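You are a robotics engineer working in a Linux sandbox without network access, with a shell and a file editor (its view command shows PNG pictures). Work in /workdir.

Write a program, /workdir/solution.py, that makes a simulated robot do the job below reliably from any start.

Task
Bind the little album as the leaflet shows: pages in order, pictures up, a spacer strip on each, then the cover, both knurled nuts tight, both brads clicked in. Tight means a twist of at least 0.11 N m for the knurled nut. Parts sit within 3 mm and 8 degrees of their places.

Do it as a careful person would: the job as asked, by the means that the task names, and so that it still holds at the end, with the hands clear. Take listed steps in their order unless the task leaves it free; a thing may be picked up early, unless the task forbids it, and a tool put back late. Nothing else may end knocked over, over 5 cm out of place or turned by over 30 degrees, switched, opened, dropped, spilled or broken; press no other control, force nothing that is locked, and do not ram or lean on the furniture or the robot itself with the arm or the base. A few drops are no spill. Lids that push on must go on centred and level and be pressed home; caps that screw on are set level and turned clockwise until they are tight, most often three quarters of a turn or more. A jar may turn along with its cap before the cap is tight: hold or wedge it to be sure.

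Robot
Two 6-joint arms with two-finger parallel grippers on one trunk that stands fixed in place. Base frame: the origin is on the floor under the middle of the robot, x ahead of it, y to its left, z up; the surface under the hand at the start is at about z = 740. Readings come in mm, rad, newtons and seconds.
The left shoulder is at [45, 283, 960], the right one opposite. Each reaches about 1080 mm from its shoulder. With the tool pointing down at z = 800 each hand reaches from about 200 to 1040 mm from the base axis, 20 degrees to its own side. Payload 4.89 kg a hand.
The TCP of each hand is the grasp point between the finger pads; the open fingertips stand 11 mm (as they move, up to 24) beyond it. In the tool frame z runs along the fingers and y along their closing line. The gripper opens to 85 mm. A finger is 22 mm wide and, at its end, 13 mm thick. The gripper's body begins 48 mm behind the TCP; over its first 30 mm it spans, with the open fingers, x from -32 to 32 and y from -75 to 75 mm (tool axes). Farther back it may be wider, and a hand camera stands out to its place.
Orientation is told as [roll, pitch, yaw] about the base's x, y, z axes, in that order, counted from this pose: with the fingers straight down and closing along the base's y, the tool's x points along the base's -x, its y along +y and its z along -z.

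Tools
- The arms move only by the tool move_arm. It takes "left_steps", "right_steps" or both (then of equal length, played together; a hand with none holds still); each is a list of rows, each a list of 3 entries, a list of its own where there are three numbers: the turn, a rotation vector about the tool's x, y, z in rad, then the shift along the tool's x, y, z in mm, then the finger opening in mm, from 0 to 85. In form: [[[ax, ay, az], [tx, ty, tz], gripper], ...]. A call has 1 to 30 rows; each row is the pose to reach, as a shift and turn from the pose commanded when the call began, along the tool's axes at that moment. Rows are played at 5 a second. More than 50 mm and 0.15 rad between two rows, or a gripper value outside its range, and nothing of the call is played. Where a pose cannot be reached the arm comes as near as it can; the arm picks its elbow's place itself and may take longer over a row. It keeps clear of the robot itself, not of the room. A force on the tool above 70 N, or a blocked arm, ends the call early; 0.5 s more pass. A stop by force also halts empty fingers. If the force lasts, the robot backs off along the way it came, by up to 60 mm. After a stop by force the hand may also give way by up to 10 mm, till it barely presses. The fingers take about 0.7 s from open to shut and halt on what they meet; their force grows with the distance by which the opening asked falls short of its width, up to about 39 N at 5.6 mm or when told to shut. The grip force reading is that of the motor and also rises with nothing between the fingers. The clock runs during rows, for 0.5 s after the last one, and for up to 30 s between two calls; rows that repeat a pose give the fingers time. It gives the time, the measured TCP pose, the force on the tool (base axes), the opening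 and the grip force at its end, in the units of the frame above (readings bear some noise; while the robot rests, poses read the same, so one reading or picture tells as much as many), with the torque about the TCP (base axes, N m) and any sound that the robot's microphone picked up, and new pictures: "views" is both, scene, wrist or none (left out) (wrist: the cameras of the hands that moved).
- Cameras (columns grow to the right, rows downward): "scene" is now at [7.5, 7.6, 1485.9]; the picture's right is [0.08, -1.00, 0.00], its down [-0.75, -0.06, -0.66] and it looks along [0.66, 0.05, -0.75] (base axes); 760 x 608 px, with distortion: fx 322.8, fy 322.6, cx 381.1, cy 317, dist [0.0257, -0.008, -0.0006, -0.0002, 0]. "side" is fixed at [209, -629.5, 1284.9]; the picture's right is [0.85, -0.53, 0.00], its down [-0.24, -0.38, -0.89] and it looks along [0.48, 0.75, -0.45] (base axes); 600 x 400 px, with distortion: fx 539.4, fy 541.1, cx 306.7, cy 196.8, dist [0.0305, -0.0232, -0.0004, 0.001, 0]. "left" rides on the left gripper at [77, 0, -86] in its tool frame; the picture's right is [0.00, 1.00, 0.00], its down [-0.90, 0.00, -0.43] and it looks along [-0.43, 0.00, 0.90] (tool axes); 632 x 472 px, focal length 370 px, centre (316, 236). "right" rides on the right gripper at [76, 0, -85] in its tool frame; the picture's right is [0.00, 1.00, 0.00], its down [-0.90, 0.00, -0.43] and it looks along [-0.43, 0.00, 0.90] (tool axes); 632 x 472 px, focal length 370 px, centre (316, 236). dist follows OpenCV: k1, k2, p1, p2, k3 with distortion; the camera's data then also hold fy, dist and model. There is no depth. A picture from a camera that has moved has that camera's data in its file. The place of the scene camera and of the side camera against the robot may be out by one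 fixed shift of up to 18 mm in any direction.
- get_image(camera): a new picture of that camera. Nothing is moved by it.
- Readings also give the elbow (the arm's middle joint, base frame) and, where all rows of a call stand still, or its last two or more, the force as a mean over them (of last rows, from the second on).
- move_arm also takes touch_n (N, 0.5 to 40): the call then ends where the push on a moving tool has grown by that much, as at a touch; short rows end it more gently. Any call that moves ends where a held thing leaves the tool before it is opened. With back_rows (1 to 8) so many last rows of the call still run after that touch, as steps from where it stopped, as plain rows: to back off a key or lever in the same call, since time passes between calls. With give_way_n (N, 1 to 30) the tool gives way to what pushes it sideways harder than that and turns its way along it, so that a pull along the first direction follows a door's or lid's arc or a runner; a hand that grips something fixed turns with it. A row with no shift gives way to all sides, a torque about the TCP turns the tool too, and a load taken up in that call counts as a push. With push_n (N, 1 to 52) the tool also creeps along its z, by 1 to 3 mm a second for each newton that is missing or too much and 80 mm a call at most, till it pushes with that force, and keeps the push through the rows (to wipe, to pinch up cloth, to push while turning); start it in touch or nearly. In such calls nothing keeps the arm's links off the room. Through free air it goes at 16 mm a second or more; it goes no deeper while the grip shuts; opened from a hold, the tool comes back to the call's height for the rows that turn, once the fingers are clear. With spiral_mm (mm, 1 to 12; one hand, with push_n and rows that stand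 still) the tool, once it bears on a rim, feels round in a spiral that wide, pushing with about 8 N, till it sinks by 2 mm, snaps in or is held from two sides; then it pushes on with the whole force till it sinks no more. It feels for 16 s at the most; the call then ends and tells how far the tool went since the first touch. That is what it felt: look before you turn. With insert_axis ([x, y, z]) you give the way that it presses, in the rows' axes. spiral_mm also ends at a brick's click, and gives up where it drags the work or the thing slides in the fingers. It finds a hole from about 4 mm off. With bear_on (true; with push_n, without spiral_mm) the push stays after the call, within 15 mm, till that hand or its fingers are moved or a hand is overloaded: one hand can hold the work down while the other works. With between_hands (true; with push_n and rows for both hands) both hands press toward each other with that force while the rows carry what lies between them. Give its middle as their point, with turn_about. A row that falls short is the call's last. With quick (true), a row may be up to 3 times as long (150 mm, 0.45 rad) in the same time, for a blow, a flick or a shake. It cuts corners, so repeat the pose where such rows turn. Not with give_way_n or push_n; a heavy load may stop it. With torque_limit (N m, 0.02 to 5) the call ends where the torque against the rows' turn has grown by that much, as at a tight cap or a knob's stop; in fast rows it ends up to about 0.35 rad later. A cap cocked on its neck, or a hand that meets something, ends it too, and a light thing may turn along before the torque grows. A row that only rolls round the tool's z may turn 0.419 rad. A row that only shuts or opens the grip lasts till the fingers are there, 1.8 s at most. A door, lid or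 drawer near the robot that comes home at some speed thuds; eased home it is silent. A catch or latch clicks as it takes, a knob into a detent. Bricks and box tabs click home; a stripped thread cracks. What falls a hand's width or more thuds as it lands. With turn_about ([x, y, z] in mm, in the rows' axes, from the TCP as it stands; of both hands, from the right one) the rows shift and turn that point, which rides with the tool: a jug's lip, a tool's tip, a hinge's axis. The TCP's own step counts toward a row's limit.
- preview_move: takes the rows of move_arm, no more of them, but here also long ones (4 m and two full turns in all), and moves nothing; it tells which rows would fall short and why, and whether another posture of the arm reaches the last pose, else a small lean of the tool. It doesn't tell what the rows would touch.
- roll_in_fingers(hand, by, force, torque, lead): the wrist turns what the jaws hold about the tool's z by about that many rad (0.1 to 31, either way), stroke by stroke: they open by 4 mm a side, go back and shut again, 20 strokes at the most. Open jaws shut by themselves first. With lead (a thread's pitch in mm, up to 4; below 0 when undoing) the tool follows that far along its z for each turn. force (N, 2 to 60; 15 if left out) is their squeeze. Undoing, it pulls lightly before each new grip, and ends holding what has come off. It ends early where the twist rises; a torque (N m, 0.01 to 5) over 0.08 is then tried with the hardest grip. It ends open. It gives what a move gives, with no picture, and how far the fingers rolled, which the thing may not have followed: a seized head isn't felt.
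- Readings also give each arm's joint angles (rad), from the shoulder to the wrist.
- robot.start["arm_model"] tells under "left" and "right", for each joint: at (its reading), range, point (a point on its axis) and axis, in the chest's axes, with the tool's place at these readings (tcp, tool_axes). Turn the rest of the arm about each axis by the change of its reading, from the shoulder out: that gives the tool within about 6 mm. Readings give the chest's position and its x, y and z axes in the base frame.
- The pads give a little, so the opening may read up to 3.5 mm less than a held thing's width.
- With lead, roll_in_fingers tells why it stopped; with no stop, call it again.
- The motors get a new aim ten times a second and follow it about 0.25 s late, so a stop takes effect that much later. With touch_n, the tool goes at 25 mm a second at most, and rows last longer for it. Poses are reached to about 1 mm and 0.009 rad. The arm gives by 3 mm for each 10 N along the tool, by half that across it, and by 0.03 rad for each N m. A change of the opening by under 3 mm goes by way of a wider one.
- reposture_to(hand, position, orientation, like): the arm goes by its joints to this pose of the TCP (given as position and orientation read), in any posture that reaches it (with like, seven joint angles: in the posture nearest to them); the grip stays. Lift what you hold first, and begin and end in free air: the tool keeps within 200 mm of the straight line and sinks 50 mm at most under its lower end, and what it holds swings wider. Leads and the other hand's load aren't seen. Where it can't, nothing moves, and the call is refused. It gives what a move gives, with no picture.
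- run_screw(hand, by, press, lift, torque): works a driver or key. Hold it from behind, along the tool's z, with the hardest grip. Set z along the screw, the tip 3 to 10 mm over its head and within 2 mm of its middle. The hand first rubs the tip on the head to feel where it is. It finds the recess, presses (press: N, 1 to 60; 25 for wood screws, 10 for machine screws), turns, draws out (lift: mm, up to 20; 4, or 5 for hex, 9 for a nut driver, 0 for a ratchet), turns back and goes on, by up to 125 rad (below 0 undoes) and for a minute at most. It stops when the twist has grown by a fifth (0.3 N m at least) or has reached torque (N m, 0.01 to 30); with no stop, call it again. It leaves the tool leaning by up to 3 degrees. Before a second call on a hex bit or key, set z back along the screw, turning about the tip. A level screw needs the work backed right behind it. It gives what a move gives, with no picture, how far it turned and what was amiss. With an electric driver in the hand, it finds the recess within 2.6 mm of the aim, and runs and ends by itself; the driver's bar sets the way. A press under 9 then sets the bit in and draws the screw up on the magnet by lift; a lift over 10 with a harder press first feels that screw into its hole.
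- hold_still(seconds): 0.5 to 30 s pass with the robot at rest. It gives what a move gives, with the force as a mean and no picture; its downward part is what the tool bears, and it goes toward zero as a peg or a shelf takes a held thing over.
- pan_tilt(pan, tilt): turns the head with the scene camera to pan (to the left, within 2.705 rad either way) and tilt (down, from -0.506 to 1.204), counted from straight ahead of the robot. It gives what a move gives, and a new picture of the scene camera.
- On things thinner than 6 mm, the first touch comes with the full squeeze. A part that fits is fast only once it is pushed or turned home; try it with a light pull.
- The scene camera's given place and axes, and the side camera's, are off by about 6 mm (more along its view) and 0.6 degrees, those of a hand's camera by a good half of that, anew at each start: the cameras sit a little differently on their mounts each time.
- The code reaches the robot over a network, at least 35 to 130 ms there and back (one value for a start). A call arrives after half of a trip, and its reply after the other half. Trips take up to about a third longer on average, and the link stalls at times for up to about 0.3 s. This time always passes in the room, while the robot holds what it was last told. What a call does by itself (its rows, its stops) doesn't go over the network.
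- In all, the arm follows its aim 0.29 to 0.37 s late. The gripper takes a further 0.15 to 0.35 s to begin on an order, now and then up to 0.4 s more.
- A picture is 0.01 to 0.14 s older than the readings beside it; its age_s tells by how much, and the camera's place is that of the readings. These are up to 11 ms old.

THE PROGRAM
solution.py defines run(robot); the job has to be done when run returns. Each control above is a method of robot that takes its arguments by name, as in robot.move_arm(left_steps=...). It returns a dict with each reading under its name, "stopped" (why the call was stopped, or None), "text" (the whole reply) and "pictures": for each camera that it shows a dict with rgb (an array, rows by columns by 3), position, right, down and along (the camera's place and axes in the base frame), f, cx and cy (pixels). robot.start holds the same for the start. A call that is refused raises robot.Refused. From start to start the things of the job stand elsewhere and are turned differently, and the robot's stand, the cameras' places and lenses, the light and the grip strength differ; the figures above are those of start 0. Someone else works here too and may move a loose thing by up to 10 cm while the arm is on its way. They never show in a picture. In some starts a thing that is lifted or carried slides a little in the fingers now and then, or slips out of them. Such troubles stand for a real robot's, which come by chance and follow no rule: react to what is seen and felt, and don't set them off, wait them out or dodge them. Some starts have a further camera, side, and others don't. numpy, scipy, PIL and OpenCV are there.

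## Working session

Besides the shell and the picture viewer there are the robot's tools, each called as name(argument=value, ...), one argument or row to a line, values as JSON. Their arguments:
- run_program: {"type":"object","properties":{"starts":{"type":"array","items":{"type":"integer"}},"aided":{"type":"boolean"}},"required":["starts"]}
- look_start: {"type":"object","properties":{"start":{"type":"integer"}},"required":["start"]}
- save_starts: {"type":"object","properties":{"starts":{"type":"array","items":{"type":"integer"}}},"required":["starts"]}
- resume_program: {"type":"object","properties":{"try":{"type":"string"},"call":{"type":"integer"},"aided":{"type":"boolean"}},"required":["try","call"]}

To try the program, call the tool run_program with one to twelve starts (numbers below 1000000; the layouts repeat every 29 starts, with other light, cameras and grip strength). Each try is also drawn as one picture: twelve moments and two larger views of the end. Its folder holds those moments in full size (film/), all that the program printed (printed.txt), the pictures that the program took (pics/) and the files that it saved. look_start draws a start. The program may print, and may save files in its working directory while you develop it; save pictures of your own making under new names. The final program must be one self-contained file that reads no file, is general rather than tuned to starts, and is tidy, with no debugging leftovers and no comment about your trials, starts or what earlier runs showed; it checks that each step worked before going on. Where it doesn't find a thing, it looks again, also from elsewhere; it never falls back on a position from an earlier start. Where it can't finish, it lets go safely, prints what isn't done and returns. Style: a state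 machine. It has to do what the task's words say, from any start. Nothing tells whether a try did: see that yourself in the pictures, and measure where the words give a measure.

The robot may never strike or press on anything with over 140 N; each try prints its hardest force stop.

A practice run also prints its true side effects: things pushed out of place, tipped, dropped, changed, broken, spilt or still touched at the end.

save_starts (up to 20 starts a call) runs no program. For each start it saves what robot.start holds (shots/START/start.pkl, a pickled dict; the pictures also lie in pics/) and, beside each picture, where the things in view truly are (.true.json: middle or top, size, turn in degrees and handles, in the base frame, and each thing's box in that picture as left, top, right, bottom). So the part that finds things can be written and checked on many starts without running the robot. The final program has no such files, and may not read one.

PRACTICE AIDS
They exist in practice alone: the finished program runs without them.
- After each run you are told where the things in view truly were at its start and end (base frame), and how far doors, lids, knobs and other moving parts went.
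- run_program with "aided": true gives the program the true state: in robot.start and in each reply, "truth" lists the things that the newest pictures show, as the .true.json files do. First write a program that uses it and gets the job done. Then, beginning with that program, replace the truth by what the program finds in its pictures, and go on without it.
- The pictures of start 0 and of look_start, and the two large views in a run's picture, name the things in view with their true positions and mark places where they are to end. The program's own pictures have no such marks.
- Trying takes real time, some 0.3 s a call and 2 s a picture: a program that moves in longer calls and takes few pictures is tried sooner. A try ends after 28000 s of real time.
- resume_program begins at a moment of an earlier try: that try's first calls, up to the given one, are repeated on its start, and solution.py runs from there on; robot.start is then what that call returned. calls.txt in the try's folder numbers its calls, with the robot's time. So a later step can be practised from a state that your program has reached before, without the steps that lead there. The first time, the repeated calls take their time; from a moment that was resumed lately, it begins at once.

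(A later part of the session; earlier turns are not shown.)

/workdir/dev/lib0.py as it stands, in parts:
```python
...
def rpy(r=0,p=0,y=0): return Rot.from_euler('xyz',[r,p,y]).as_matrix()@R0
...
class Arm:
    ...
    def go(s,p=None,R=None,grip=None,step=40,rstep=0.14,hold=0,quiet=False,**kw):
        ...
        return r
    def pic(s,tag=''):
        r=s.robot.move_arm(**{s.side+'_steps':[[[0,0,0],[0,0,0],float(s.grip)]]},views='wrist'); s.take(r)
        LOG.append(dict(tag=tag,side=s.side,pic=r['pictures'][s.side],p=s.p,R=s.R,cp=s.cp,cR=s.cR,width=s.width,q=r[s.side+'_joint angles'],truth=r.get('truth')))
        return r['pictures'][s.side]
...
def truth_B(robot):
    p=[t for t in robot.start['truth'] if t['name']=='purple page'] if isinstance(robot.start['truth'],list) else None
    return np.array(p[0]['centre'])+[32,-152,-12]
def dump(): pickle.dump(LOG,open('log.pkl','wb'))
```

run_program(
  starts=[0,4],
  aided=true,
)

```text
start 0: the program ran to its end; ended at 56 s after 36 calls; force stops 0; side effects: none; picture: runs/006_start0/film.png
truly, at the start (base frame, mm): red page middle [701.0, 400.0, 761.0], turned -90.0 degrees; spacer strip middle [790.0, 71.0, 751.0], turned -87.0 degrees; yellow page middle [598.0, 257.0, 761.0], turned -90.0 degrees; spacer strip middle [710.0, -102.0, 756.0], turned 180.0 degrees; blue page middle [804.0, 257.0, 761.0], turned -90.0 degrees; spacer strip middle [567.0, 53.0, 751.0], turned 1.0 degrees; green page middle [598.0, 400.0, 761.0], turned -90.0 degrees; spacer strip middle [625.0, 117.0, 751.0], turned 147.0 degrees; purple page middle [701.0, 257.0, 761.0], turned -90.0 degrees; spacer strip middle [794.0, -265.0, 748.0], turned 169.0 degrees; front cover middle [804.0, 400.0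, 761.0], turned -90.0 degrees; knurled nut middle [782.0, -47.0, 755.0], turned -82.0 degrees; knurled nut middle [774.0, -143.0, 755.0], turned -40.0 degrees; daisy brad middle [826.0, -218.0, 757.0], turned -175.0 degrees; daisy brad middle [823.0, -144.0, 757.0], turned 31.0 degrees; album project board middle [693.0, 105.0, 750.0], turned -90.0 degrees
truly, at the end (base frame, mm): red page middle [701.0, 400.0, 761.0], turned -90.0 degrees; spacer strip middle [790.0, 71.0, 751.0], turned -87.0 degrees; yellow page middle [598.0, 257.0, 761.0], turned -90.0 degrees; spacer strip middle [710.0, -102.0, 756.0], turned 180.0 degrees; blue page middle [804.0, 257.0, 761.0], turned -90.0 degrees; spacer strip middle [567.0, 53.0, 751.0], turned 1.0 degrees; green page middle [598.0, 400.0, 761.0], turned -90.0 degrees; spacer strip middle [625.0, 117.0, 751.0], turned 147.0 degrees; purple page middle [701.0, 257.0, 761.0], turned -90.0 degrees; spacer strip middle [794.0, -265.0, 748.0], turned 169.0 degrees; front cover middle [804.0, 400.0, 761.0], turned -90.0 degrees; knurled nut middle [782.0, -47.0, 755.0], turned -82.0 degrees; knurled nut middle [774.0, -143.0, 755.0], turned -40.0 degrees; daisy brad middle [826.0, -218.0, 757.0], turned -175.0 degrees; daisy brad middle [823.0, -144.0, 757.0], turned 31.0 degrees; album project board middle [693.0, 105.0, 750.0], turned -90.0 degrees
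2  0.4] T [ 0.05 -0.01  0.01] t 6.5  
l [689.1 175.  877.8] [ 0.  -0.1  0. ] 85.0  err [ 1.4 -1.2 -0.4] [-2  2  0] z 877.4 w 85.4 gf 0.1 F [-0.5  0.3 -0.3] T [-0.06  0.02 -0.01] t 8.8  
l [723.  207.  878.4] [0.   0.44 1.57] 85.0  err [-1.2 -0.4  0. ] [-2  0  3] z 878.4 w 85.4 gf 0.1 F [-0.7  0.2 -0.4] T [0.03 0.   0.05] t 12.7  
l [723.  141.1 877.8] [ 0.   -0.1   1.57] 85.0  err [-0.5 -0.4 -0.3] [-4  2  4] z 877.5 w 85.4 gf 0.1 F [ 0.1 -0.5  0.1] T [-0.01 -0.01  0.  ] t 15.0  
l [724.9 176.9 882.6] [0.  0.2 0.8] 85.0  err [-0.3  0.5 -1. ] [-4  1  3] z 881.6 w 85.4 gf 0.1 F [ 0.3 -0.1  0.5] T [-0.02  0.02 -0.01] t 17.7  
l [734.6 145.2 878.4] [ 0.    0.44 -1.2 ] 85.0  err [ 0.7 -0.8  0. ] [2 3 4] z 878.4 w 85.4 gf 0.0 F [ 0.7 -1.4  0.3] T [-0.01 -0.01 -0.01] t 22.2  
l [715.1 195.4 880.6] [ 0.   0.  -1.2] 85.0  err [ 0.3 -0.3  1.4] [ 0  0 -4] z 882.0 w 85.4 gf 0.1 F [0.4 0.2 0.2] T [ 0.   -0.02  0.02] t 24.5  
l [ 520.  420. 1030.] [0. 0. 0.] 85.0  err [-2.1  0.1  0.4] [-2 -2  0] z 1030.4 w 85.4 gf 0.1 F [-0.3 -1.  -1. ] T [ 0.03 -0.01 -0.01] t 27.8  
r [ 683.5 -195.  1039.9] [0.  0.3 0. ] 85.0  err [-0.9 -1.3  0.8] [ 0 -2  0] z 1040.7 w 85.3 gf 0.0 F [-0.4  0.5  0.4] T [0.03 0.01 0.02] t 30.7  
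r [ 683.5   65.  1039.9] [0.  0.3 0. ] 85.0  err [ 1.7 -1.   1. ] [-2 -2  1] z 1040.9 w 85.3 gf 0.1 F [ 0.1 -0.5  0.1] T [0.02 0.02 0.02] t 34.8  
r [755.  175.  878.4] [0.   0.44 0.  ] 85.0  err [ -66.6 -105.5  153.8] [   2 -138   -1] z 1032.2 w 85.3 gf 0.1 F [ 0.3  0.9 -0.2] T [-0.02  0.01 -0.01] t 36.5  
r [689.1 175.  877.8] [ 0.  -0.1  0. ] 85.0  err [ -66.7 -104.3  143.5] [   2 -132    0] z 1021.3 w 85.3 gf 0.0 F [ 0.8  0.  -0.2] T [ 0.02  0.   -0.01] t 38.9  
r [723.  207.  878.4] [0.   0.44 1.57] 85.0  err [ -68.1 -104.4  148.2] [   1 -132    0] z 1026.6 w 85.3 gf 0.1 F [-0.8  0.2  0.6] T [ 0.01 -0.02  0.05] t 42.8  
r [723.  141.1 877.8] [ 0.   -0.1   1.57] 85.0  err [ -67.8 -104.3  146.3] [  -1 -137   -1] z 1024.1 w 85.3 gf 0.0 F [-0.1  0.   0.5] T [-0.03  0.03 -0.02] t 45.1  
r [724.9 176.9 882.6] [0.  0.2 0.8] 85.0  err [ -68.8 -104.7  147.7] [   6 -135    0] z 1030.3 w 85.3 gf 0.0 F [ 0.3  0.3 -0.1] T [-0.02 -0.04  0.  ] t 47.8  
r [734.6 145.2 878.4] [ 0.    0.44 -1.2 ] 85.0  err [ -68.7 -105.2  149.4] [   3 -136   -3] z 1027.8 w 85.3 gf 0.1 F [-0.8 -0.9  0.2] T [ 0.02  0.01 -0.02] t 52.3  
r [715.1 195.4 880.6] [ 0.   0.  -1.2] 85.0  err [ -68.3 -105.1  146.9] [   6 -138   -3] z 1027.5 w 85.3 gf 0.0 F [ 0.   0.6 -0.4] T [ 0.04  0.02 -0.04] t 54.6

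start 4: the program ran to its end; ended at 61 s after 36 calls; force stops 0; side effects: none; picture: runs/006_start4/film.png
truly, at the start (base frame, mm): red page middle [601.0, 200.0, 761.0], turned -90.0 degrees; spacer strip middle [531.0, -465.0, 749.0], turned -40.0 degrees; yellow page middle [498.0, 57.0, 761.0], turned -90.0 degrees; spacer strip middle [414.0, -112.0, 742.0], turned 93.0 degrees; blue page middle [704.0, 57.0, 761.0], turned -90.0 degrees; spacer strip middle [685.0, -485.0, 748.0], turned -80.0 degrees; green page middle [498.0, 200.0, 761.0], turned -90.0 degrees; spacer strip middle [614.0, -398.0, 751.0], turned -76.0 degrees; purple page middle [601.0, 57.0, 761.0], turned -90.0 degrees; spacer strip middle [723.0, -197.0, 760.0], turned -107.0 degrees; front cover middle [704.0, 200.0, 761.0], turned -90.0 degrees; knurled nut middle [577.0, -171.0, 755.0], turned 60.0 degrees; knurled nut middle [480.0, -121.0, 755.0], turned -17.0 degrees; daisy brad middle [757.0, -357.0, 757.0], turned -149.0 degrees; daisy brad middle [453.0, -428.0, 757.0], turned 136.0 degrees; back cover middle [633.0, -95.0, 778.0], turned -90.0 degrees
truly, at the end (base frame, mm): red page middle [601.0, 200.0, 761.0], turned -90.0 degrees; spacer strip middle [531.0, -465.0, 749.0], turned -40.0 degrees; yellow page middle [498.0, 57.0, 761.0], turned -90.0 degrees; spacer strip middle [414.0, -112.0, 742.0], turned 93.0 degrees; blue page middle [704.0, 57.0, 761.0], turned -90.0 degrees; spacer strip middle [685.0, -485.0, 748.0], turned -80.0 degrees; green page middle [498.0, 200.0, 761.0], turned -90.0 degrees; spacer strip middle [614.0, -398.0, 751.0], turned -76.0 degrees; purple page middle [601.0, 57.0, 761.0], turned -90.0 degrees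; spacer strip middle [723.0, -197.0, 760.0], turned -107.0 degrees; front cover middle [704.0, 200.0, 761.0], turned -90.0 degrees; knurled nut middle [577.0, -171.0, 755.0], turned 60.0 degrees; knurled nut middle [480.0, -121.0, 755.0], turned -17.0 degrees; daisy brad middle [757.0, -357.0, 757.0], turned -149.0 degrees; daisy brad middle [453.0, -428.0, 757.0], turned 136.0 degrees; back cover middle [633.0, -95.0, 778.0], turned -90.0 degrees
 
l [655.  -25.  878.4] [0.   0.44 0.  ] 85.0  err [-0.3 -0.8 -0.7] [ 2  0 -1] z 877.7 w 85.3 gf 0.1 F [0.  0.1 0.9] T [ 0.04  0.02 -0.03] t 6.2  
l [589.1 -25.  877.8] [ 0.  -0.1  0. ] 85.0  err [ 0.4  0.2 -0.4] [2 2 5] z 877.4 w 85.3 gf 0.0 F [ 0.3 -0.9 -0.7] T [0.01 0.01 0.02] t 8.7  
l [623.    7.  878.4] [0.   0.44 1.57] 85.0  err [-0.3 -0.4 -0.3] [2 6 1] z 878.1 w 85.3 gf 0.0 F [ 0.1 -0.2 -0.4] T [-0.02  0.04  0.03] t 12.8  
l [623.  -58.9 877.8] [ 0.   -0.1   1.57] 85.0  err [ 0.7 -0.1 -0. ] [1 1 1] z 877.8 w 85.3 gf 0.1 F [ 0.5 -0.1  1. ] T [ 0.   -0.01 -0.04] t 15.4  
l [624.9 -23.1 882.6] [0.  0.2 0.8] 85.0  err [-0.4 -0.3 -0.1] [ 1 -1  1] z 882.5 w 85.3 gf 0.1 F [ 0.8 -0.1  0.2] T [-0.02 -0.01  0.01] t 18.3  
l [634.6 -54.8 878.4] [ 0.    0.44 -1.2 ] 85.0  err [ 0.6 -0.4 -0.3] [ 3 -2  2] z 878.1 w 85.3 gf 0.0 F [-0.9  0.3  0.3] T [ 0.01  0.06 -0.03] t 23.0  
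l [615.1  -4.6 880.6] [ 0.   0.  -1.2] 85.0  err [ 0.   0.3 -0.5] [ 1 -2  1] z 880.1 w 85.3 gf 0.0 F [0.  0.  0.2] T [-0.03  0.   -0.01] t 25.5  
l [ 520.  420. 1030.] [0. 0. 0.] 85.0  err [-0.8 -1.4  0. ] [-3  0 -2] z 1030.0 w 85.3 gf 0.1 F [ 0.7  0.9 -0.6] T [0.   0.02 0.01] t 29.9  
r [ 583.5 -395.  1039.9] [0.  0.3 0. ] 85.0  err [-0.7 -0.5 -0.1] [-2  0  1] z 1039.8 w 85.3 gf 0.0 F [ 0.2  0.7 -0.1] T [ 0.   -0.02  0.04] t 32.1  
r [ 583.5 -135.  1039.9] [0.  0.3 0. ] 85.0  err [ 0.8 -0.8 -0. ] [-2  0  1] z 1039.9 w 85.3 gf 0.0 F [-0.4  0.   0.2] T [-0.01 -0.02  0.03] t 37.0  
r [655.  -25.  878.4] [0.   0.44 0.  ] 85.0  err [-0.9  0.2 -0.1] [0 0 5] z 878.3 w 85.3 gf 0.1 F [-0.4 -0.2  0.8] T [-0.01  0.01  0.03] t 40.8  
r [589.1 -25.  877.8] [ 0.  -0.1  0. ] 85.0  err [-0.4 -0.3  0.4] [3 0 2] z 878.2 w 85.3 gf 0.0 F [ 0.6  0.2 -0.5] T [0.01 0.01 0.04] t 43.3  
r [623.    7.  878.4] [0.   0.44 1.57] 85.0  err [ 0.2  0.3 -0.6] [-3  4  2] z 877.8 w 85.3 gf 0.1 F [-0.4  0.6 -0.1] T [-0.02 -0.03 -0.02] t 47.5  
r [623.  -58.9 877.8] [ 0.   -0.1   1.57] 85.0  err [ 0.1  0.4 -1. ] [ 5 -1  4] z 876.8 w 85.3 gf 0.0 F [ 0.  -0.3  0.3] T [ 0.01 -0.01 -0.01] t 50.0  
r [624.9 -23.1 882.6] [0.  0.2 0.8] 85.0  err [-0.2 -0.2  0. ] [-1  1  3] z 882.6 w 85.3 gf 0.1 F [ 0.  -0.9 -0.4] T [0.02 0.01 0.01] t 52.9  
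r [634.6 -54.8 878.4] [ 0.    0.44 -1.2 ] 85.0  err [-0.7 -0.3 -0.7] [-1  5  0] z 877.7 w 85.3 gf 0.1 F [-0.9  0.4 -0.7] T [-0.03  0.    0.  ] t 57.6  
r [615.1  -4.6 880.6] [ 0.   0.  -1.2] 85.0  err [-0.5  0.1  0.2] [2 1 3] z 880.8 w 85.3 gf 0.0 F [-0.2 -0.4 -0.5] T [-0.03 -0.05 -0.01] t 60.1
```

```bash
cd /workdir; ls runs/006_start4; cat > tmp/a.py <<'E'
import pickle,numpy as np
from scipy.spatial.transform import Rotation as Rot
np.set_printoptions(suppress=True,linewidth=200)
def fk(m,q):
    R=np.eye(3);t=np.zeros(3)
    for i in range(7):
        ax=np.array(m['axis'][i])
        if not ax.any(): continue
        Q=Rot.from_rotvec(ax/np.linalg.norm(ax)*(q[i]-m['at'][i])).as_matrix(); p=np.array(m['point'][i])
        t=t+R@(p-Q@p); R=R@Q
    return R@np.array(m['tcp'])+t+[0,0,960],R@np.array(m['tool_axes']).T
for s in (4,0):
  L=pickle.load(open(f'runs/006_start{s}/log.pkl','rb')); st=pickle.load(open(f'shots/{s}/start.pkl','rb'))
  for e in L[:(18 if s==4 else 8)]:
    c=e['pic']; C=np.c_[c['right'],c['down'],c['along']]
    X=e['R'].T@C; 
    N=np.c_[[0,1,0],[-0.9028,0,-0.43],[-0.43,0,0.9028]]
    p,R=fk(st['arm_model'][e['side']],e['q'])
    print(e['side'][0],np.round(e['R'].T@(c['position']-e['p']),1),np.round(Rot.from_matrix(X@N.T).as_rotvec()*1000,1),'| cmd',np.round(e['cR'].T@(c['position']-e['cp']),1),np.round(Rot.from_matrix(e['cR'].T@C@N.T).as_rotvec()*1000,1),'| fk',np.round(R.T@(c['position']-p),1),np.round(Rot.from_matrix(R.T@C@N.T).as_rotvec()*1000,1))
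E
python3 tmp/a.py
```

```text
calls.txt
film
film.png
log.pkl
pics
printed.txt
solution.py
l [ 76.4   0.3 -86.4] [-0.5  0.5  0.4] | cmd [ 75.6   0.6 -86.3] [-1.1  2.5  2.4] | fk [ 76.4   0.4 -86.3] [-1.1  1.1  0.7]
l [ 76.6   0.8 -86.6] [0.  0.7 0.6] | cmd [ 76.2  -0.1 -86. ] [-0.7  2.7 -2.1] | fk [ 76.8   0.7 -86.2] [-2.   2.7  1.9]
l [ 76.2   0.7 -86.6] [1.6 1.9 1.5] | cmd [ 76.6   0.  -86.6] [-2.7  3.9 -2.5] | fk [ 75.5   1.1 -86.5] [-0.3  0.1  0.5]
l [ 76.2  -0.7 -86.6] [-2.3 -0.   1.5] | cmd [ 76.7  -0.9 -86. ] [-6.  -2.  -1.3] | fk [ 76.9   0.5 -86.3] [-3.3  0.3  2.5]
l [ 76.3  -0.4 -86.4] [-2.2 -0.2  2.8] | cmd [ 76.7  -1.2 -86.2] [-3.3 -1.2  1.8] | fk [ 76.7   0.  -86.4] [-0.5 -0.7  1.4]
l [ 76.1  -0.2 -86.7] [-2.3  0.8  1.7] | cmd [ 76.7  -0.3 -86.2] [-1.7 -0.2 -1.2] | fk [ 76.3   0.5 -86.1] [-3.1  0.8  1.2]
l [ 77.3   0.4 -86.3] [0.3 0.8 1.3] | cmd [ 76.9   0.5 -86.2] [-0.9  0.8 -0.5] | fk [ 77.2   0.5 -86.2] [0.7 0.2 3.5]
l [ 77.    0.5 -86.1] [ 1.4 -0.8  1. ] | cmd [ 76.8   0.5 -86.2] [-0.6  1.2  0. ] | fk [ 77.2   0.7 -85.8] [2.4 1.3 1.1]
r [ 76.5   0.4 -87. ] [-0.6  0.9  1.6] | cmd [ 77.2   0.1 -86.6] [1.4 0.9 1.6] | fk [ 76.4   0.2 -86.7] [-0.5  1.6  0.5]
r [ 76.4   1.  -86.9] [-0.3  0.9  1.4] | cmd [ 76.5   1.2 -86.9] [1.7 0.9 1.4] | fk [ 76.2   0.5 -87.2] [0.  0.7 2.7]
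r [ 76.8   0.6 -87.4] [0.4 1.9 1.2] | cmd [ 77.8  -0.2 -86.8] [-1.5 -0.1 -3.4] | fk [ 77.    0.4 -88. ] [-0.2 -0.9  0.7]
r [ 75.8   0.7 -87. ] [-0.1  1.8  2.7] | cmd [ 76.2   0.1 -87.5] [-3.5  1.8 -1.2] | fk [ 76.    0.8 -87.1] [-0.4  0.2  1.7]
r [ 76.7  -0.6 -87.3] [-2.6 -0.   1.3] | cmd [ 75.9  -1.1 -87.3] [-3.3  3.  -1.4] | fk [ 76.1  -0.5 -87.4] [-1.  -0.2 -0.2]
r [ 76.   -0.6 -86.8] [-1.8  0.1  1.5] | cmd [ 75.9  -1.2 -85.4] [-2.1 -2.9 -1.5] | fk [ 75.9  -0.8 -87.3] [-0.9  0.3  1.9]
r [ 76.3   0.1 -87.2] [-1.1 -0.2  2. ] | cmd [ 76.6  -0.5 -87. ] [-2.1  0.8 -2.9] | fk [ 76.2  -0.2 -86.1] [-3.   2.   1.4]
r [ 77.6   0.6 -86.7] [1.2 0.6 2.6] | cmd [ 77.2   0.2 -86.3] [4.6 2.6 1.7] | fk [ 78.1   0.2 -86.4] [ 2.1 -0.8  1.6]
r [ 77.2   0.7 -87. ] [1.7 0.2 1. ] | cmd [ 77.2   0.1 -87.4] [ 1.7  2.2 -2. ] | fk [ 77.6   0.4 -87.4] [1.4 0.3 0.9]
l [ 76.4   0.3 -86.5] [ 0.7 -0.   0.9] | cmd [ 77.9   1.3 -85.5] [ 2.1 -2.   2.9] | fk [ 76.8  -0.4 -86.1] [0.5 1.8 1.5]
l [ 76.6   0.4 -86.6] [0.4 0.7 0.7] | cmd [ 76.6   0.6 -87. ] [-2.5  3.7  2.5] | fk [ 76.7   1.  -86.6] [ 0.7  1.3 -0.4]
l [ 76.    0.4 -86.3] [ 1.2  0.1 -0.1] | cmd [ 74.6  -1.  -85.5] [1.4 2.1 1.9] | fk [ 76.1   0.5 -86.2] [1.1 0.5 0.7]
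l [ 76.6  -0.4 -86.4] [-1.6 -1.2 -0.5] | cmd [ 76.4   0.9 -86.6] [2.  0.8 0.4] | fk [ 76.5  -0.3 -86. ] [-1.4  0.9  0.8]
l [ 76.2  -0.4 -86.7] [0.6 1.1 1. ] | cmd [ 76.7  -0.1 -86.4] [-1.7  3.1 -2. ] | fk [ 76.5  -0.8 -86.9] [0.9 0.9 1.7]
l [ 76.4  -0.1 -86.1] [ 0.7  0.3 -0.4] | cmd [ 75.7   0.2 -86. ] [ 1.5  4.3 -4.3] | fk [ 76.5  -0.4 -86.6] [ 0.7 -0.3  1.9]
l [ 77.4   0.5 -86. ] [ 0.4 -0.8  1. ] | cmd [ 76.3   0.7 -86.8] [ 2.6  2.2 -3.6] | fk [ 76.7  -0.2 -87.1] [-0.9 -1.5  0.2]
l [ 77.4   0.3 -86.2] [ 0.2 -0.4  0.4] | cmd [ 76.9   1.2 -87.9] [2.2 1.6 3.4] | fk [ 77.3   0.7 -87.2] [-1.3 -0.6  1.4]
```

```bash
cd /workdir; cat > dev/vis0.py <<'E'
import numpy as np, cv2, math
from scipy.spatial.transform import Rotation
from scipy.optimize import least_squares
def pose(R=None,p=(0,0,0)):
    T=np.eye(4); T[:3,3]=p
    if R is not None: T[:3,:3]=R
    return T
def turn(v): return Rotation.from_rotvec(v).as_matrix()
def nudge(v): return pose(turn(np.asarray(v[3:6])/100.),v[:3])
def apply(T,P): return np.asarray(P,float)@T[:3,:3].T+T[:3,3]
inv=np.linalg.inv
class View:
    def __init__(s,pic,mount=np.eye(4)):
        s.rgb=pic['rgb']; s.img=cv2.GaussianBlur(pic['rgb'].astype(np.float32),(0,0),0.6)
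        ax=Rotation.from_matrix(np.c_[pic['right'],pic['down'],pic['along']]).as_matrix()
        s.given=pose(ax,pic['position']); s.T=s.given@mount; s.f=pic['f']; s.c=np.array([pic['cx']-0.5,pic['cy']-0.5])
        h,w=s.rgb.shape[:2]; s.free=np.ones((h,w),bool); s.free[295:,:200]=False; s.free[295:,430:]=False
    def project(s,P,T=None):
        T=s.T if T is None else T
        q=(np.asarray(P,float)-T[:3,3])@T[:3,:3]
        return q[...,:2]/q[...,2:]*s.f+s.c
    def sample(s,uv):
        uv=uv.astype(np.float32)
        return cv2.remap(s.img,uv[...,0],uv[...,1],cv2.INTER_LINEAR,borderMode=cv2.BORDER_REPLICATE)
    def sees(s,uv):
        h,w=s.free.shape; u,v=np.round(uv[...,0]).astype(int),np.round(uv[...,1]).astype(int)
        ok=(u>3)&(u<w-4)&(v>3)&(v<h-4)
        return ok&s.free[np.clip(v,0,h-1),np.clip(u,0,w-1)]
def ring(x,y,z,r,n=14,sign=1):
    a=np.arange(n)*2*np.pi/n; N=np.c_[np.cos(a),np.sin(a),0*a]
    return np.c_[N*r+[x,y,z],N*sign]
def rect(x,y,z,lx,ly,corner=3.,step=3.,sign=1):
    out=[]
    for ax,half,other in((0,lx/2,ly/2),(1,ly/2,lx/2)):
        t=np.linspace(-other+corner,other-corner,max(2,int(round((other-corner)*2/step))))
        for sg in(-1,1):
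            o=np.zeros((len(t),6)); o[:,ax]=sg*half; o[:,1-ax]=t; o[:,3+ax]=sg*sign; o[:,:3]+=[x,y,z]; out.append(o)
    return np.vstack(out)
def find_edges(view,T,outline,reach,camT=None):
    P=apply(T,outline[:,:3]); N=outline[:,3:6]@T[:3,:3].T; Tn=np.cross(T[:3,2],N)
    uv=view.project(P,camT); t=view.project(P+0.3*Tn,camT)-uv; t/=np.linalg.norm(t,axis=1)[:,None]
    n=np.c_[t[:,1],-t[:,0]]; n*=np.sign(((view.project(P+0.3*N,camT)-uv)*n).sum(1))[:,None]
    vis=view.sees(uv+n*2)&view.sees(uv-n*2)
    if vis.sum()<4: return vis,uv,n,np.zeros(len(P))
    s=np.arange(-reach-2.5,reach+2.51,0.5)
    prof=view.sample(uv[:,None]+n[:,None]*s[None,:,None])
    face=np.median(view.sample((uv-n*(reach+1.5))[vis][None])[0],0) if reach<3 else np.median(view.sample(view.project(P-2.5*N,camT)[vis][None])[0],0)
    d=np.linalg.norm(prof-face,axis=2)
    g=np.linalg.norm(prof[:,6:-2]-prof[:,2:-6],axis=2)
    g=np.linalg.norm(prof[:,5:-3]-prof[:,3:-5],axis=2)
    rise=d[:,7:-1]-d[:,1:-7]
    like=1/(1+(d[:,:-8]/(0.3*np.linalg.norm(face)+10))**2)
    ss=s[4:-4]
    peak=np.zeros_like(g,bool); peak[:,1:-1]=(g[:,1:-1]>=g[:,:-2])&(g[:,1:-1]>g[:,2:])
    sc=np.where(peak&(rise>0),g*like,0)/(1+(ss/(1.5*reach))**2)
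    k=np.clip(sc.argmax(1),1,len(ss)-2); i=np.arange(len(P))
    a,b,c=g[i,k-1],g[i,k],g[i,k+1]
    off=ss[k]+0.25*np.clip((a-c)/np.minimum(a-2*b+c,-1e-6),-1,1)
    w=np.where(vis&(sc[i,k]>3),np.minimum(sc[i,k]/15,1),0)
    return vis,uv+n*off[:,None],n,w
def fit(place,x0,reaches,prior=None):
    """place(x) -> list of (view, camT, T, outline)"""
    x=np.array(x0,float)
    for reach in reaches:
        found=[find_edges(v,T,o,reach,C) for v,C,T,o in place(x)]
        def res(y):
            return np.concatenate([(((v.project(apply(T,o[:,:3]),C)-f[1])*f[2]).sum(1)*f[3])[f[3]>0] for (v,C,T,o),f in zip(place(y),found)])
        def full(y): return res(y) if prior is None else np.r_[res(y),(y-x0)/prior*0.3]
        x=least_squares(full,x,loss='cauchy',f_scale=max(0.25,reach/6),max_nfev=12,diff_step=None).x
    r=res(x)
    return x,r,found
E
cat > tmp/b.py <<'E'
import sys; sys.path.insert(0,'dev')
from vis0 import *
import pickle,time
np.set_printoptions(suppress=True,linewidth=200,precision=2)
for s,B,side in ((0,[733,105,749],'left'),(4,[633,-95,749],'left'),(4,[633,-95,749],'right')):
    L=[e for e in pickle.load(open(f'runs/006_start{s}/log.pkl','rb')) if e['tag']=='cal' and e['side']==side]
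    V=[View(e['pic']) for e in L]
    def place(x):
        M=nudge(x[:6]); J=pose(None,B)@nudge(x[6:12]); out=[]
        d=x[12:]
        fr=np.vstack([rect(0,0,0,77+d[0],131+d[1],3)[:,:],rect(0,0,0,57+d[2],111+d[3],4,sign=-1)]) if 0 else None
        a=rect(0,0,5,77,131,3); a[:,:3]+=a[:,3:]*[d[0]/2,d[1]/2,0]
        b=rect(0,0,5,57,111,4,sign=-1); b[:,:3]-=b[:,3:]*[d[2]/2,d[3]/2,0]
        pg=[]
        for k,(px,py) in enumerate(((-32,152),(71,152),(-135,152))):
            Tp=pose(None,np.add(B,[px,py,9]))@nudge([*x[24+4*k:27+4*k],0,0,x[27+4*k]])
            c=rect(0,0,3,56,110,6); c[:,:3]+=c[:,3:]*[d[4]/2,d[5]/2,0]
            h=np.vstack([ring(20+d[6],sg*(36+d[7]),3,3.2+d[8],sign=-1) for sg in(-1,1)])
            pg.append((Tp,np.vstack([c,h])))
        for v in V:
            out.append((v,v.given@M,J,np.vstack([a,b])))
            out+=[(v,v.given@M,T,o) for T,o in pg]
        return out
    t=time.time()
    x,r,found=fit(place,np.zeros(36),(10,8,5,3,2,2),prior=np.full(36,10.))
    print(s,side,'mount',x[:6],'jig',x[6:12],'dims',x[12:21],'pages',x[24:],'n',len(r),'mad',np.median(abs(r)),time.time()-t)
    ims=[cv2.resize(v.rgb[:,:,::-1],None,fx=2,fy=2) for v in V]
    for (v,C,T,o),f in zip(place(x),found):
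        uv=v.project(apply(T,o[:,:3]),C); im=ims[V.index(v)]
        e=((uv-f[1])*f[2]).sum(1)
        for p,w,ee in zip(uv,f[3],e):
            if w>0: cv2.circle(im,tuple(np.round(p*2+0.5).astype(int)),1,(0,255,0) if abs(ee)<0.4 else (0,0,255),-1)
    cv2.imwrite(f'tmp/c{s}{side}.png',np.hstack([ims[1][:700,200:1200],ims[2][:700,200:1200]]))
E
python3 tmp/b.py
```

```text
0 left mount [ -2.62  -1.37 -16.51  -0.69  -0.43   0.13] jig [ 0.99 -6.18 -0.9  -0.03  0.44 -0.26] dims [ 7.84 12.77  6.34 11.46  5.37 10.36  1.85  3.41  0.32] pages [ -1.49   8.32   0.44  -0.33   8.28   7.98   0.32  -0.32 -11.12   8.63   0.69  -0.35] n 3267 mad 0.13224862635432028 3.378859519958496
4 left mount [-0.51  0.22  4.85  0.19 -0.36  0.71] jig [-0.34  0.46 -0.38  0.11  0.37 -0.57] dims [ 0.72  0.87  1.06  1.28  0.24  0.34  0.07  0.11 -0.  ] pages [ 0.49  1.2   0.36 -0.66  0.73  0.56  0.33 -0.65  0.21  1.71  0.77 -0.65] n 3253 mad 0.11596628469774667 3.783518075942993
4 right mount [ 3.02 -1.6  -2.15 -0.15 -0.62  0.67] jig [-0.37  1.95  0.15  0.04  0.3  -0.59] dims [-0.84 -1.79 -0.19 -1.04 -0.88 -1.92 -0.36 -0.65 -0.11] pages [ 1.14 -0.44  0.8  -0.67 -0.68 -1.04  0.68 -0.65  3.06  0.05  1.28 -0.68] n 3411 mad 0.12548020517260278 3.9594197273254395
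```

```bash
cd /workdir; sed -i "s/if e\['tag'\]=='cal' and e\['side'\]==side/if e['side']==side/; s/V=\[View(e\['pic'\]) for e in L\]/V=[View(e['pic']) for e in L]; V=V[2:]+V[:2]/" tmp/b.py; python3 tmp/b.py
```

```text
0 left mount [-2.62 -1.37  4.85 -0.74 -0.35 -0.14] jig [ 0.21  0.53 -0.12 -0.32  0.33 -0.03] dims [ 0.38  0.05  0.79  0.6   0.04 -0.04 -0.03 -0.01 -0.  ] pages [ 0.35  0.4   0.37 -0.09  0.33  0.4   0.18 -0.05  0.5   0.35  0.53 -0.04] n 3779 mad 0.1490067978334058 3.2573206424713135
4 left mount [-0.82 -0.01  5.38  0.09 -0.22  0.04] jig [ 0.09  0.74 -0.25 -0.07  0.21  0.11] dims [ 0.5   0.45  0.89  0.88  0.12  0.14  0.01  0.04 -0.02] pages [-0.04  0.89  0.29  0.04 -0.02  0.96  0.28  0.11 -0.09  0.71  0.66  0.02] n 3765 mad 0.12850414986623818 3.859950065612793
4 right mount [ 2.71 -1.79 -6.59 -0.2  -0.47  0.17] jig [ 0.16  0.75  0.15 -0.16  0.2  -0.07] dims [ 0.59  0.54  0.88  0.92  0.19  0.19  0.01  0.04 -0.06] pages [ 0.31  1.03  0.77 -0.14  0.45  0.93  0.69 -0.12  0.26  0.99  1.21 -0.17] n 3978 mad 0.13492849685228062 3.8311116695404053
```

View /workdir/tmp/c4right.png

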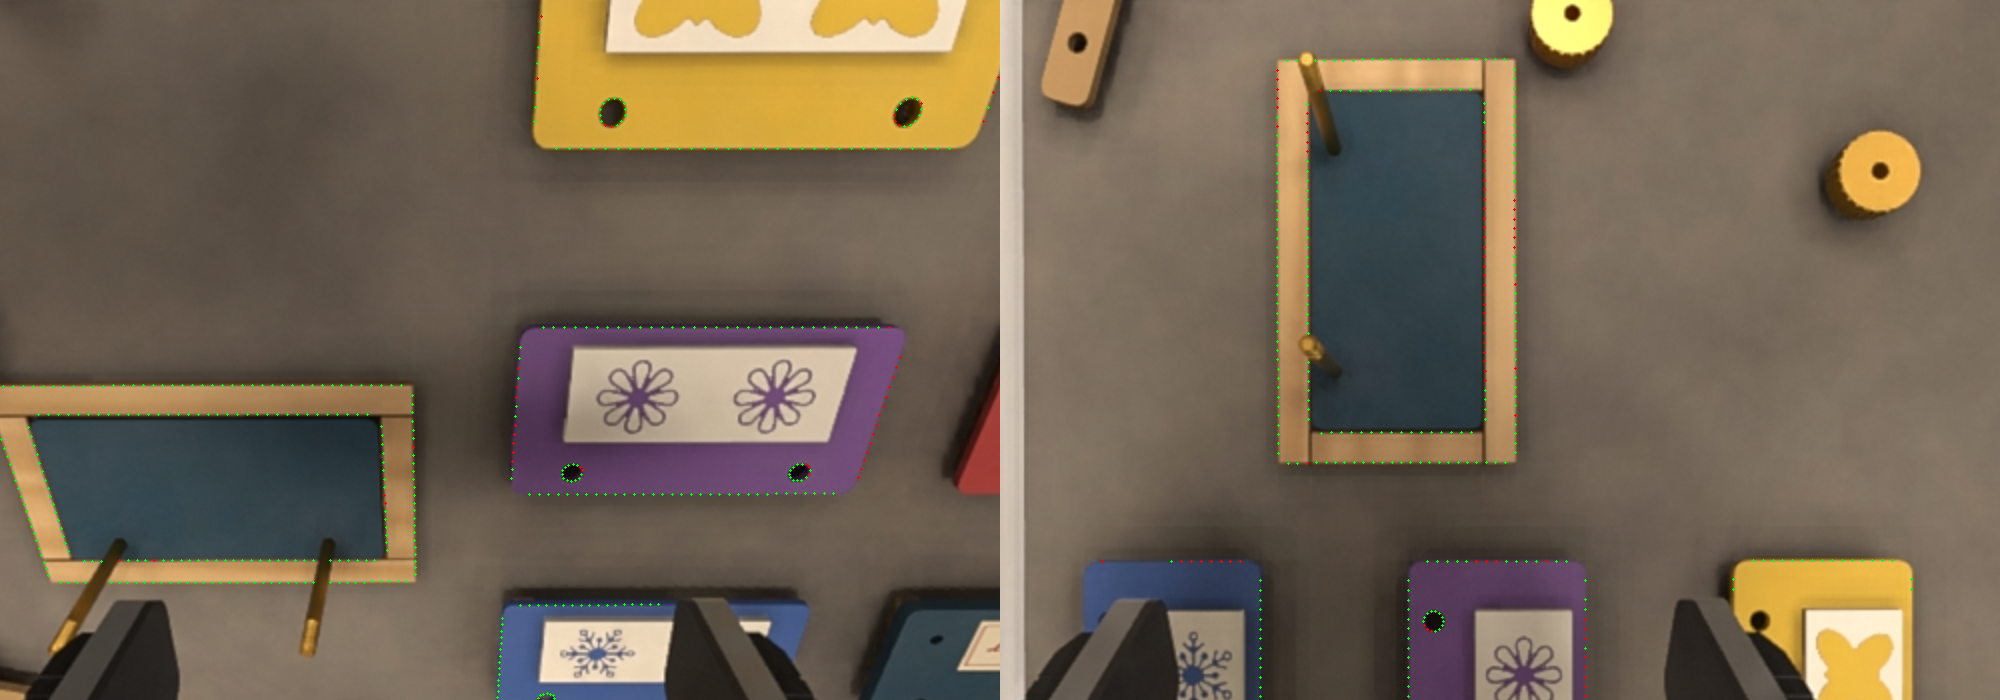

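```bash
cd /workdir; python3 - <<'E'
s=open('dev/lib0.py').read()
s=s.replace("LOG=[]","LOG=[]\n_f=open('log.txt','w')\ndef print(*a): _f.write(' '.join(str(x) for x in a)+'\\n'); _f.flush()\nnp.set_printoptions(suppress=True,linewidth=200)\ndef tip(w): return float(np.interp(w,[0,8,16,23,30,40,56,70,85],[23.9,24.3,24.3,24.0,23.4,22.4,19.8,16.0,10.8]))")
s=s.replace("    def pic(s,tag=''):","""    def exact(s,p,R,tol=0.25,n=5,**kw):
        p=np.array(p,float); s.go(p,R,hold=1,**kw)
        for k in range(n):
            e=p-s.p; print('   exact',k,np.round(e,1),np.round(Rot.from_matrix(R@s.R.T).as_rotvec()*1000))
            if np.hypot(e[0],e[1])<tol and abs(e[2])<2*tol: break
            s.go(s.cp+e*0.8,R,hold=1,quiet=True)
    def pic(s,tag=''):""")
open('dev/lib0.py','w').write(s)
E
cat > dev/e4.py <<'E'
def run(robot):
    L=Arm(robot,'left'); Rr=Arm(robot,'right')
    B=truth_B(robot); T=robot.start['truth']
    Y=rpy(0,0,-np.pi/2)
    strips=[t for t in T if t['name']=='spacer strip' and t['tilt']==0]
    try:
      Rr.go([520,-420,1030],rpy())
      z=4
      for k,(px,py) in enumerate([(-32,295),(-135,152)]):
        P=B+[px,py,9]
        L.go(P+[0,0,70],Y,grip=68); L.pic('pre')
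        L.exact(P+[0,0,tip(56)-1],Y)
        L.go(grip=50); L.pic('held0')
        L.go(P+[0,0,90]); 
        L.exact(B+[0,0,58+5+tip(56)-1],Y); L.pic('held')
        L.go(L.cp+[0,0,-12],step=1.5,touch_n=4); L.pic('in')
        L.go(L.cp*[1,1,0]+[0,0,B[2]+z+tip(56)-3],step=3,touch_n=4); L.pic('down')
        L.go(grip=64); L.go(L.cp+[0,0,80]); L.pic('after')
        z+=3
        t=strips[k+1]; S=np.array(t['centre'],float); S[2]=749
        yaw=(np.radians(t['yaw'])+np.pi*0.75)%np.pi-np.pi*0.75; YS=rpy(0,0,yaw)
        L.go(S+[0,0,90],YS,grip=30); L.pic('pre')
        L.exact(S+[0,0,tip(16)+3],YS)
        L.go(L.cp+[0,0,-6],step=1,touch_n=3)
        L.go(L.cp+[0,0,1.2]); L.go(grip=10); L.pic('held0')
        L.go(L.cp+[0,0,75])
        L.exact(B+[20,0,58+5+tip(16)+0.5],Y); L.pic('held')
        L.go(L.cp+[0,0,-12],step=1.5,touch_n=4); L.pic('in')
        L.go(L.cp*[1,1,0]+[0,0,B[2]+z+tip(16)-2],step=3,touch_n=4); L.pic('down')
        L.go(grip=24); L.go(L.cp+[0,0,80]); L.pic('after')
        z+=4
    finally: dump()
E
cat dev/lib0.py dev/e4.py > solution.py
```

```text
(no output)
```

run_program(
  starts=[0],
  aided=true,
)

```text
start 0: the program ran to its end; ended at 139 s after 105 calls; force stops 0; side effects: none; picture: runs/007_start0/film.png
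truly, at the start (base frame, mm): red page middle [701.0, 400.0, 761.0], turned -90.0 degrees; spacer strip middle [790.0, 71.0, 751.0], turned -87.0 degrees; yellow page middle [598.0, 257.0, 761.0], turned -90.0 degrees; spacer strip middle [710.0, -102.0, 756.0], turned 180.0 degrees; blue page middle [804.0, 257.0, 761.0], turned -90.0 degrees; spacer strip middle [567.0, 53.0, 751.0], turned 1.0 degrees; green page middle [598.0, 400.0, 761.0], turned -90.0 degrees; spacer strip middle [625.0, 117.0, 751.0], turned 147.0 degrees; purple page middle [701.0, 257.0, 761.0], turned -90.0 degrees; spacer strip middle [794.0, -265.0, 748.0], turned 169.0 degrees; front cover middle [804.0, 400.0, 761.0], turned -90.0 degrees; knurled nut middle [782.0, -47.0, 755.0], turned -82.0 degrees; knurled nut middle [774.0, -143.0, 755.0], turned -40.0 degrees; daisy brad middle [826.0, -218.0, 757.0], turned -175.0 degrees; daisy brad middle [823.0, -144.0, 757.0], turned 31.0 degrees; album project board middle [693.0, 105.0, 750.0], turned -90.0 degrees
truly, at the end (base frame, mm): red page middle [734.0, 105.0, 758.0], turned -90.0 degrees; spacer strip middle [790.0, 71.0, 751.0], turned -86.0 degrees; yellow page middle [732.0, 105.0, 765.0], turned -90.0 degrees; spacer strip middle [710.0, -102.0, 756.0], turned 180.0 degrees; blue page middle [804.0, 257.0, 761.0], turned -90.0 degrees; spacer strip middle [752.0, 104.0, 760.0], turned -90.0 degrees; green page middle [598.0, 400.0, 761.0], turned -90.0 degrees; spacer strip middle [754.0, 105.0, 767.0], turned 90.0 degrees; purple page middle [701.0, 257.0, 761.0], turned -90.0 degrees; spacer strip middle [794.0, -265.0, 748.0], turned 169.0 degrees; front cover middle [804.0, 400.0, 761.0], turned -90.0 degrees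; knurled nut middle [782.0, -47.0, 755.0], turned -82.0 degrees; knurled nut middle [774.0, -143.0, 755.0], turned -40.0 degrees; daisy brad middle [826.0, -218.0, 757.0], turned -175.0 degrees; daisy brad middle [823.0, -144.0, 757.0], turned 31.0 degrees; back cover middle [733.0, 105.0, 778.0], turned -90.0 degrees
```

```bash
cd /workdir; head -52 runs/007_start0/log.txt | sed 's/stopped in row/ST/; s/(left hand): the force on the tool changed by as.*//' | cut -c1-190; cat > dev/lm.py <<'E'
import sys,pickle,cv2,numpy as np
# usage: lm.py run cols scale crop(or -) idx...
L=pickle.load(open(sys.argv[1]+'/log.pkl','rb')); cols=int(sys.argv[2]); sc=float(sys.argv[3])
crop=None if sys.argv[4]=='-' else [int(x) for x in sys.argv[4].split(',')]
idx=[int(a) for a in sys.argv[5:]] or range(len(L)); ims=[]
for i in idx:
    im=L[i]['pic']['rgb'][:,:,::-1].copy()
    if crop: im=im[crop[1]:crop[3],crop[0]:crop[2]]
    im=cv2.resize(im,None,fx=sc,fy=sc,interpolation=cv2.INTER_CUBIC if sc>1 else cv2.INTER_AREA)
    cv2.putText(im,f"{i} {L[i]['side'][0]} {L[i]['tag']}",(3,14),0,0.5,(0,0,255),1); ims.append(im)
h=max(i.shape[0] for i in ims);w=max(i.shape[1] for i in ims); n=(len(ims)+cols-1)//cols
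M=np.zeros((n*h,cols*w,3),np.uint8)
for k,i in enumerate(ims): M[k//cols*h:k//cols*h+i.shape[0],k%cols*w:k%cols*w+i.shape[1]]=i
cv2.imwrite('tmp/m.png',M)
E
python3 dev/lm.py runs/007_start0 4 0.75 - 0 2 4 5 6 8 10 11
```

```text
r [ 520. -420. 1030.] [0. 0. 0.] 85.0  err [ 2.2 -0.4 -1.1] [ 3 -4  0] z 1028.9 w 85.3 gf 0.0 F [ 0.8  1.  -0.3] T [ 0.    0.04 -0.01] t 2.1  
l [701. 400. 828.] [ 0.     0.    -1.571] 68  err [1.8 0.8 0.6] [-4  5  0] z 828.6 w 68.5 gf 0.1 F [-0.3  0.  -0.1] T [-0.01  0.01  0.01] t 5.2  
l [701.  400.  776.8] [ 0.     0.    -1.571] 68  err [ 0.   0.6 -0.2] [-2  3  4] z 776.6 w 68.5 gf 0.1 F [ 0.3  0.6 -0.1] T [ 0.    0.03 -0.04] t 7.2  
   exact 0 [ 0.  -0.6  0.2] [ 2. -3. -4.]
   exact 1 [0.2 0.5 0.5] [ 2. -3. -4.]
   exact 2 [0.2 0.5 0.4] [ 2. -3. -4.]
   exact 3 [ 0.2 -0.5 -0.7] [ 2. -3. -4.]
   exact 4 [-0.9  0.5  0.4] [ 2. -3. -4.]
l [700.8 400.3 777.4] [ 0.     0.    -1.571] 50  err [ 0.1 -0.   0.3] [-2  3  4] z 777.7 w 55.9 gf 37.1 F [ 0.4 -0.8 -0.1] T [-0.01 -0.02  0.  ] t 14.3  
l [701. 400. 848.] [ 0.     0.    -1.571] 50  err [ 0.   1.  -1.6] [-3  5  4] z 846.4 w 55.9 gf 37.3 F [ 0.8 -0.4 -0.6] T [0.   0.   0.01] t 16.2  
l [733.  105.  830.8] [ 0.     0.    -1.571] 50  err [ 0.8 -0.2 -0.5] [-3  3  4] z 830.3 w 55.9 gf 37.2 F [ 1.4 -0.5 -0.7] T [-0.01 -0.06  0.01] t 18.6  
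   exact 0 [-0.8  0.2  0.5] [ 3. -3. -4.]
   exact 1 [ 0.1  0.2 -0.5] [ 2. -3. -4.]
   exact 2 [ 0.1  0.2 -0.5] [ 2. -3. -4.]
   exact 3 [ 0.1  0.2 -0.5] [ 2. -3. -4.]
   exact 4 [ 0.1 -0.9  0.8] [ 2. -3. -4.]
l [732.7 104.9 818.6] [ 0.     0.    -1.571] 50 {'touch_n': 4} err [ 0.4 -0.1  0.4] [-2  3  4] z 819.0 w 55.9 gf 37.8 F [-0.1  0.4 -0.7] T [ 0.03  0.01 -0.01] t 26.9  
l [732.7 104.9 769.8] [ 0.     0.    -1.571] 50 {'touch_n': 4} err [ 1.1 -0.1  0. ] [-2  3  4] z 774.6 w 55.9 gf 36.9 F [-0.4  0.2  1.2] T [ 0.    0.01 -0.01] t 31.9 ST 17 
l [732.7 104.9 774.6] [ 0.     0.    -1.571] 64  err [ 1.1 -0.1  0. ] [-2  3  4] z 774.6 w 63.9 gf 0.1 F [ 0.6 -0.4  0.5] T [ 0.02 -0.01  0.  ] t 34.3  
l [732.7 104.9 854.6] [ 0.     0.    -1.571] 64  err [-1.2  1.  -0.4] [-3  3  4] z 854.2 w 63.9 gf 0.1 F [0.5 0.8 0.5] T [-0.02  0.02  0.02] t 35.4  
l [567.  53. 839.] [0.    0.    0.017] 30  err [-0.2  0.9 -0.2] [-2 -2  2] z 838.8 w 30.4 gf 0.0 F [-0.2  0.1  0.1] T [ 0.01 -0.05 -0.01] t 39.3  
l [567.   53.  776.3] [0.    0.    0.017] 30  err [-0.3 -0.3 -0.1] [-2  0 -1] z 776.2 w 30.4 gf 0.0 F [-0.3  0.8  0.8] T [-0.01  0.01  0.  ] t 41.4  
   exact 0 [0.3 0.3 0.1] [2. 0. 1.]
   exact 1 [0.2 0.2 0. ] [4. 0. 1.]
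   exact 2 [-0.6 -0.7 -0.1] [4. 0. 0.]
   exact 3 [0.3 0.4 0.9] [2. 0. 1.]
   exact 4 [ 0.1 -0.7 -0.5] [4. 0. 0.]
l [567.2  52.6 770.6] [0.    0.    0.017] 30 {'touch_n': 3} err [-0.1  0.1  0. ] [-2  0 -1] z 772.5 w 30.4 gf 0.1 F [-0.6 -0.5 -0.2] T [0.   0.02 0.01] t 48.6 ST 7 
l [567.2  52.6 773.7] [0.    0.    0.017] 30  err [ 0.8 -0.1  0. ] [-4  0  0] z 773.7 w 30.4 gf 0.2 F [ 0.   0.  -1.6] T [-0.02  0.03  0.  ] t 49.4  
l [567.2  52.6 773.7] [0.    0.    0.017] 10  err [ 0.8 -0.2  0. ] [-4  0  0] z 773.7 w 15.9 gf 38.9 F [0.3 0.8 0.7] T [-0.01 -0.01  0.02] t 51.4  
l [567.2  52.6 848.7] [0.    0.    0.017] 10  err [-0.5  1.   2.1] [-2  2  0] z 850.8 w 15.9 gf 38.9 F [ 1.2 -0.5  0. ] T [ 0.02  0.01 -0.03] t 53.3  
l [753.  105.  836.8] [ 0.     0.    -1.571] 10  err [ 0.5  0.4 -0.7] [ 0 -1  2] z 836.1 w 15.9 gf 38.8 F [-0.3 -0.2  0.4] T [-0.01 -0.01 -0.01] t 56.6  
   exact 0 [-0.5 -0.4  0.7] [-0.  1. -2.]
   exact 1 [-0.6 -0.3 -0.5] [-0.  2. -4.]
   exact 2 [ 0.5 -0.2 -0.8] [-0.  2. -2.]
   exact 3 [0.4 0.9 0.7] [-0.  1. -3.]
   exact 4 [ 0.4 -0.2 -0.4] [-0.  1. -3.]
l [753.2 104.8 824.6] [ 0.     0.    -1.571] 10 {'touch_n': 4} err [-0.5  0.3  0.1] [ 0 -1  2] z 824.7 w 15.9 gf 39.0 F [ 0.   0.2 -0.7] T [ 0.02  0.01 -0.02] t 65.2  
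l [753.2 104.8 778.3] [ 0.     0.    -1.571] 10 {'touch_n': 4} err [-0.3  0.4  0. ] [ 0 -2  4] z 820.7 w 15.9 gf 39.0 F [0.6 0.6 0.8] T [ 0.   -0.01  0.01] t 67.3 ST 3 
l [753.2 104.8 820.7] [ 0.     0.    -1.571] 24  err [-0.3  0.4  0. ] [ 0 -2  4] z 820.7 w 23.9 gf 0.1 F [0.5 0.3 0.2] T [-0.01  0.01 -0.01] t 69.4  
l [753.2 104.8 900.7] [ 0.     0.    -1.571] 24  err [-1.2  0.1  0.1] [ 0 -3  4] z 900.8 w 23.9 gf 0.1 F [ 1.2 -0.3 -0.1] T [0.   0.02 0.  ] t 70.6  
l [598. 257. 828.] [ 0.     0.    -1.571] 68  err [ 0.5  1.3 -1.1] [-1 -3  4] z 826.9 w 68.1 gf 0.0 F [-0.2  0.1  0.4] T [-0.01 -0.04  0.03] t 73.3  
l [598.  257.  776.8] [ 0.     0.    -1.571] 68  err [ 0.4  0.4 -0.9] [0 0 4] z 775.9 w 68.1 gf 0.1 F [ 0.4 -0.8 -0.2] T [0.05 0.01 0.02] t 75.4  
   exact 0 [-0.4 -0.4  0.9] [ 0.  0. -4.]
   exact 1 [-0.4 -0.4  0.7] [ 0.  0. -4.]
   exact 2 [-0.3  0.6 -0.2] [ 0.  0. -4.]
   exact 3 [-0.2  0.6 -0.2] [ 0.  0. -4.]
   exact 4 [ 0.6 -0.2 -0.3] [ 0.  0. -4.]
l [597.4 257.2 777.5] [ 0.     0.    -1.571] 50  err [ 0.8  0.2 -0.4] [0 0 4] z 777.1 w 55.8 gf 33.6 F [ 0.4 -0.1  0.1] T [ 0.03  0.   -0.02] t 81.9  
l [598. 257. 848.] [ 0.     0.    -1.571] 50  err [-0.7 -1.8  0.1] [0 0 4] z 848.1 w 55.8 gf 33.7 F [ 0.2 -0.4 -0.9] T [-0.01 -0.04  0.02] t 83.8  
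l [733.  105.  830.8] [ 0.     0.    -1.571] 50  err [-2.3 -0.6 -0.7] [0 0 2] z 830.1 w 55.8 gf 34.2 F [-0.6 -0.1  0. ] T [0.02 0.   0.02] t 85.8  
   exact 0 [2.3 0.6 0.7] [ 0.  0. -2.]
```

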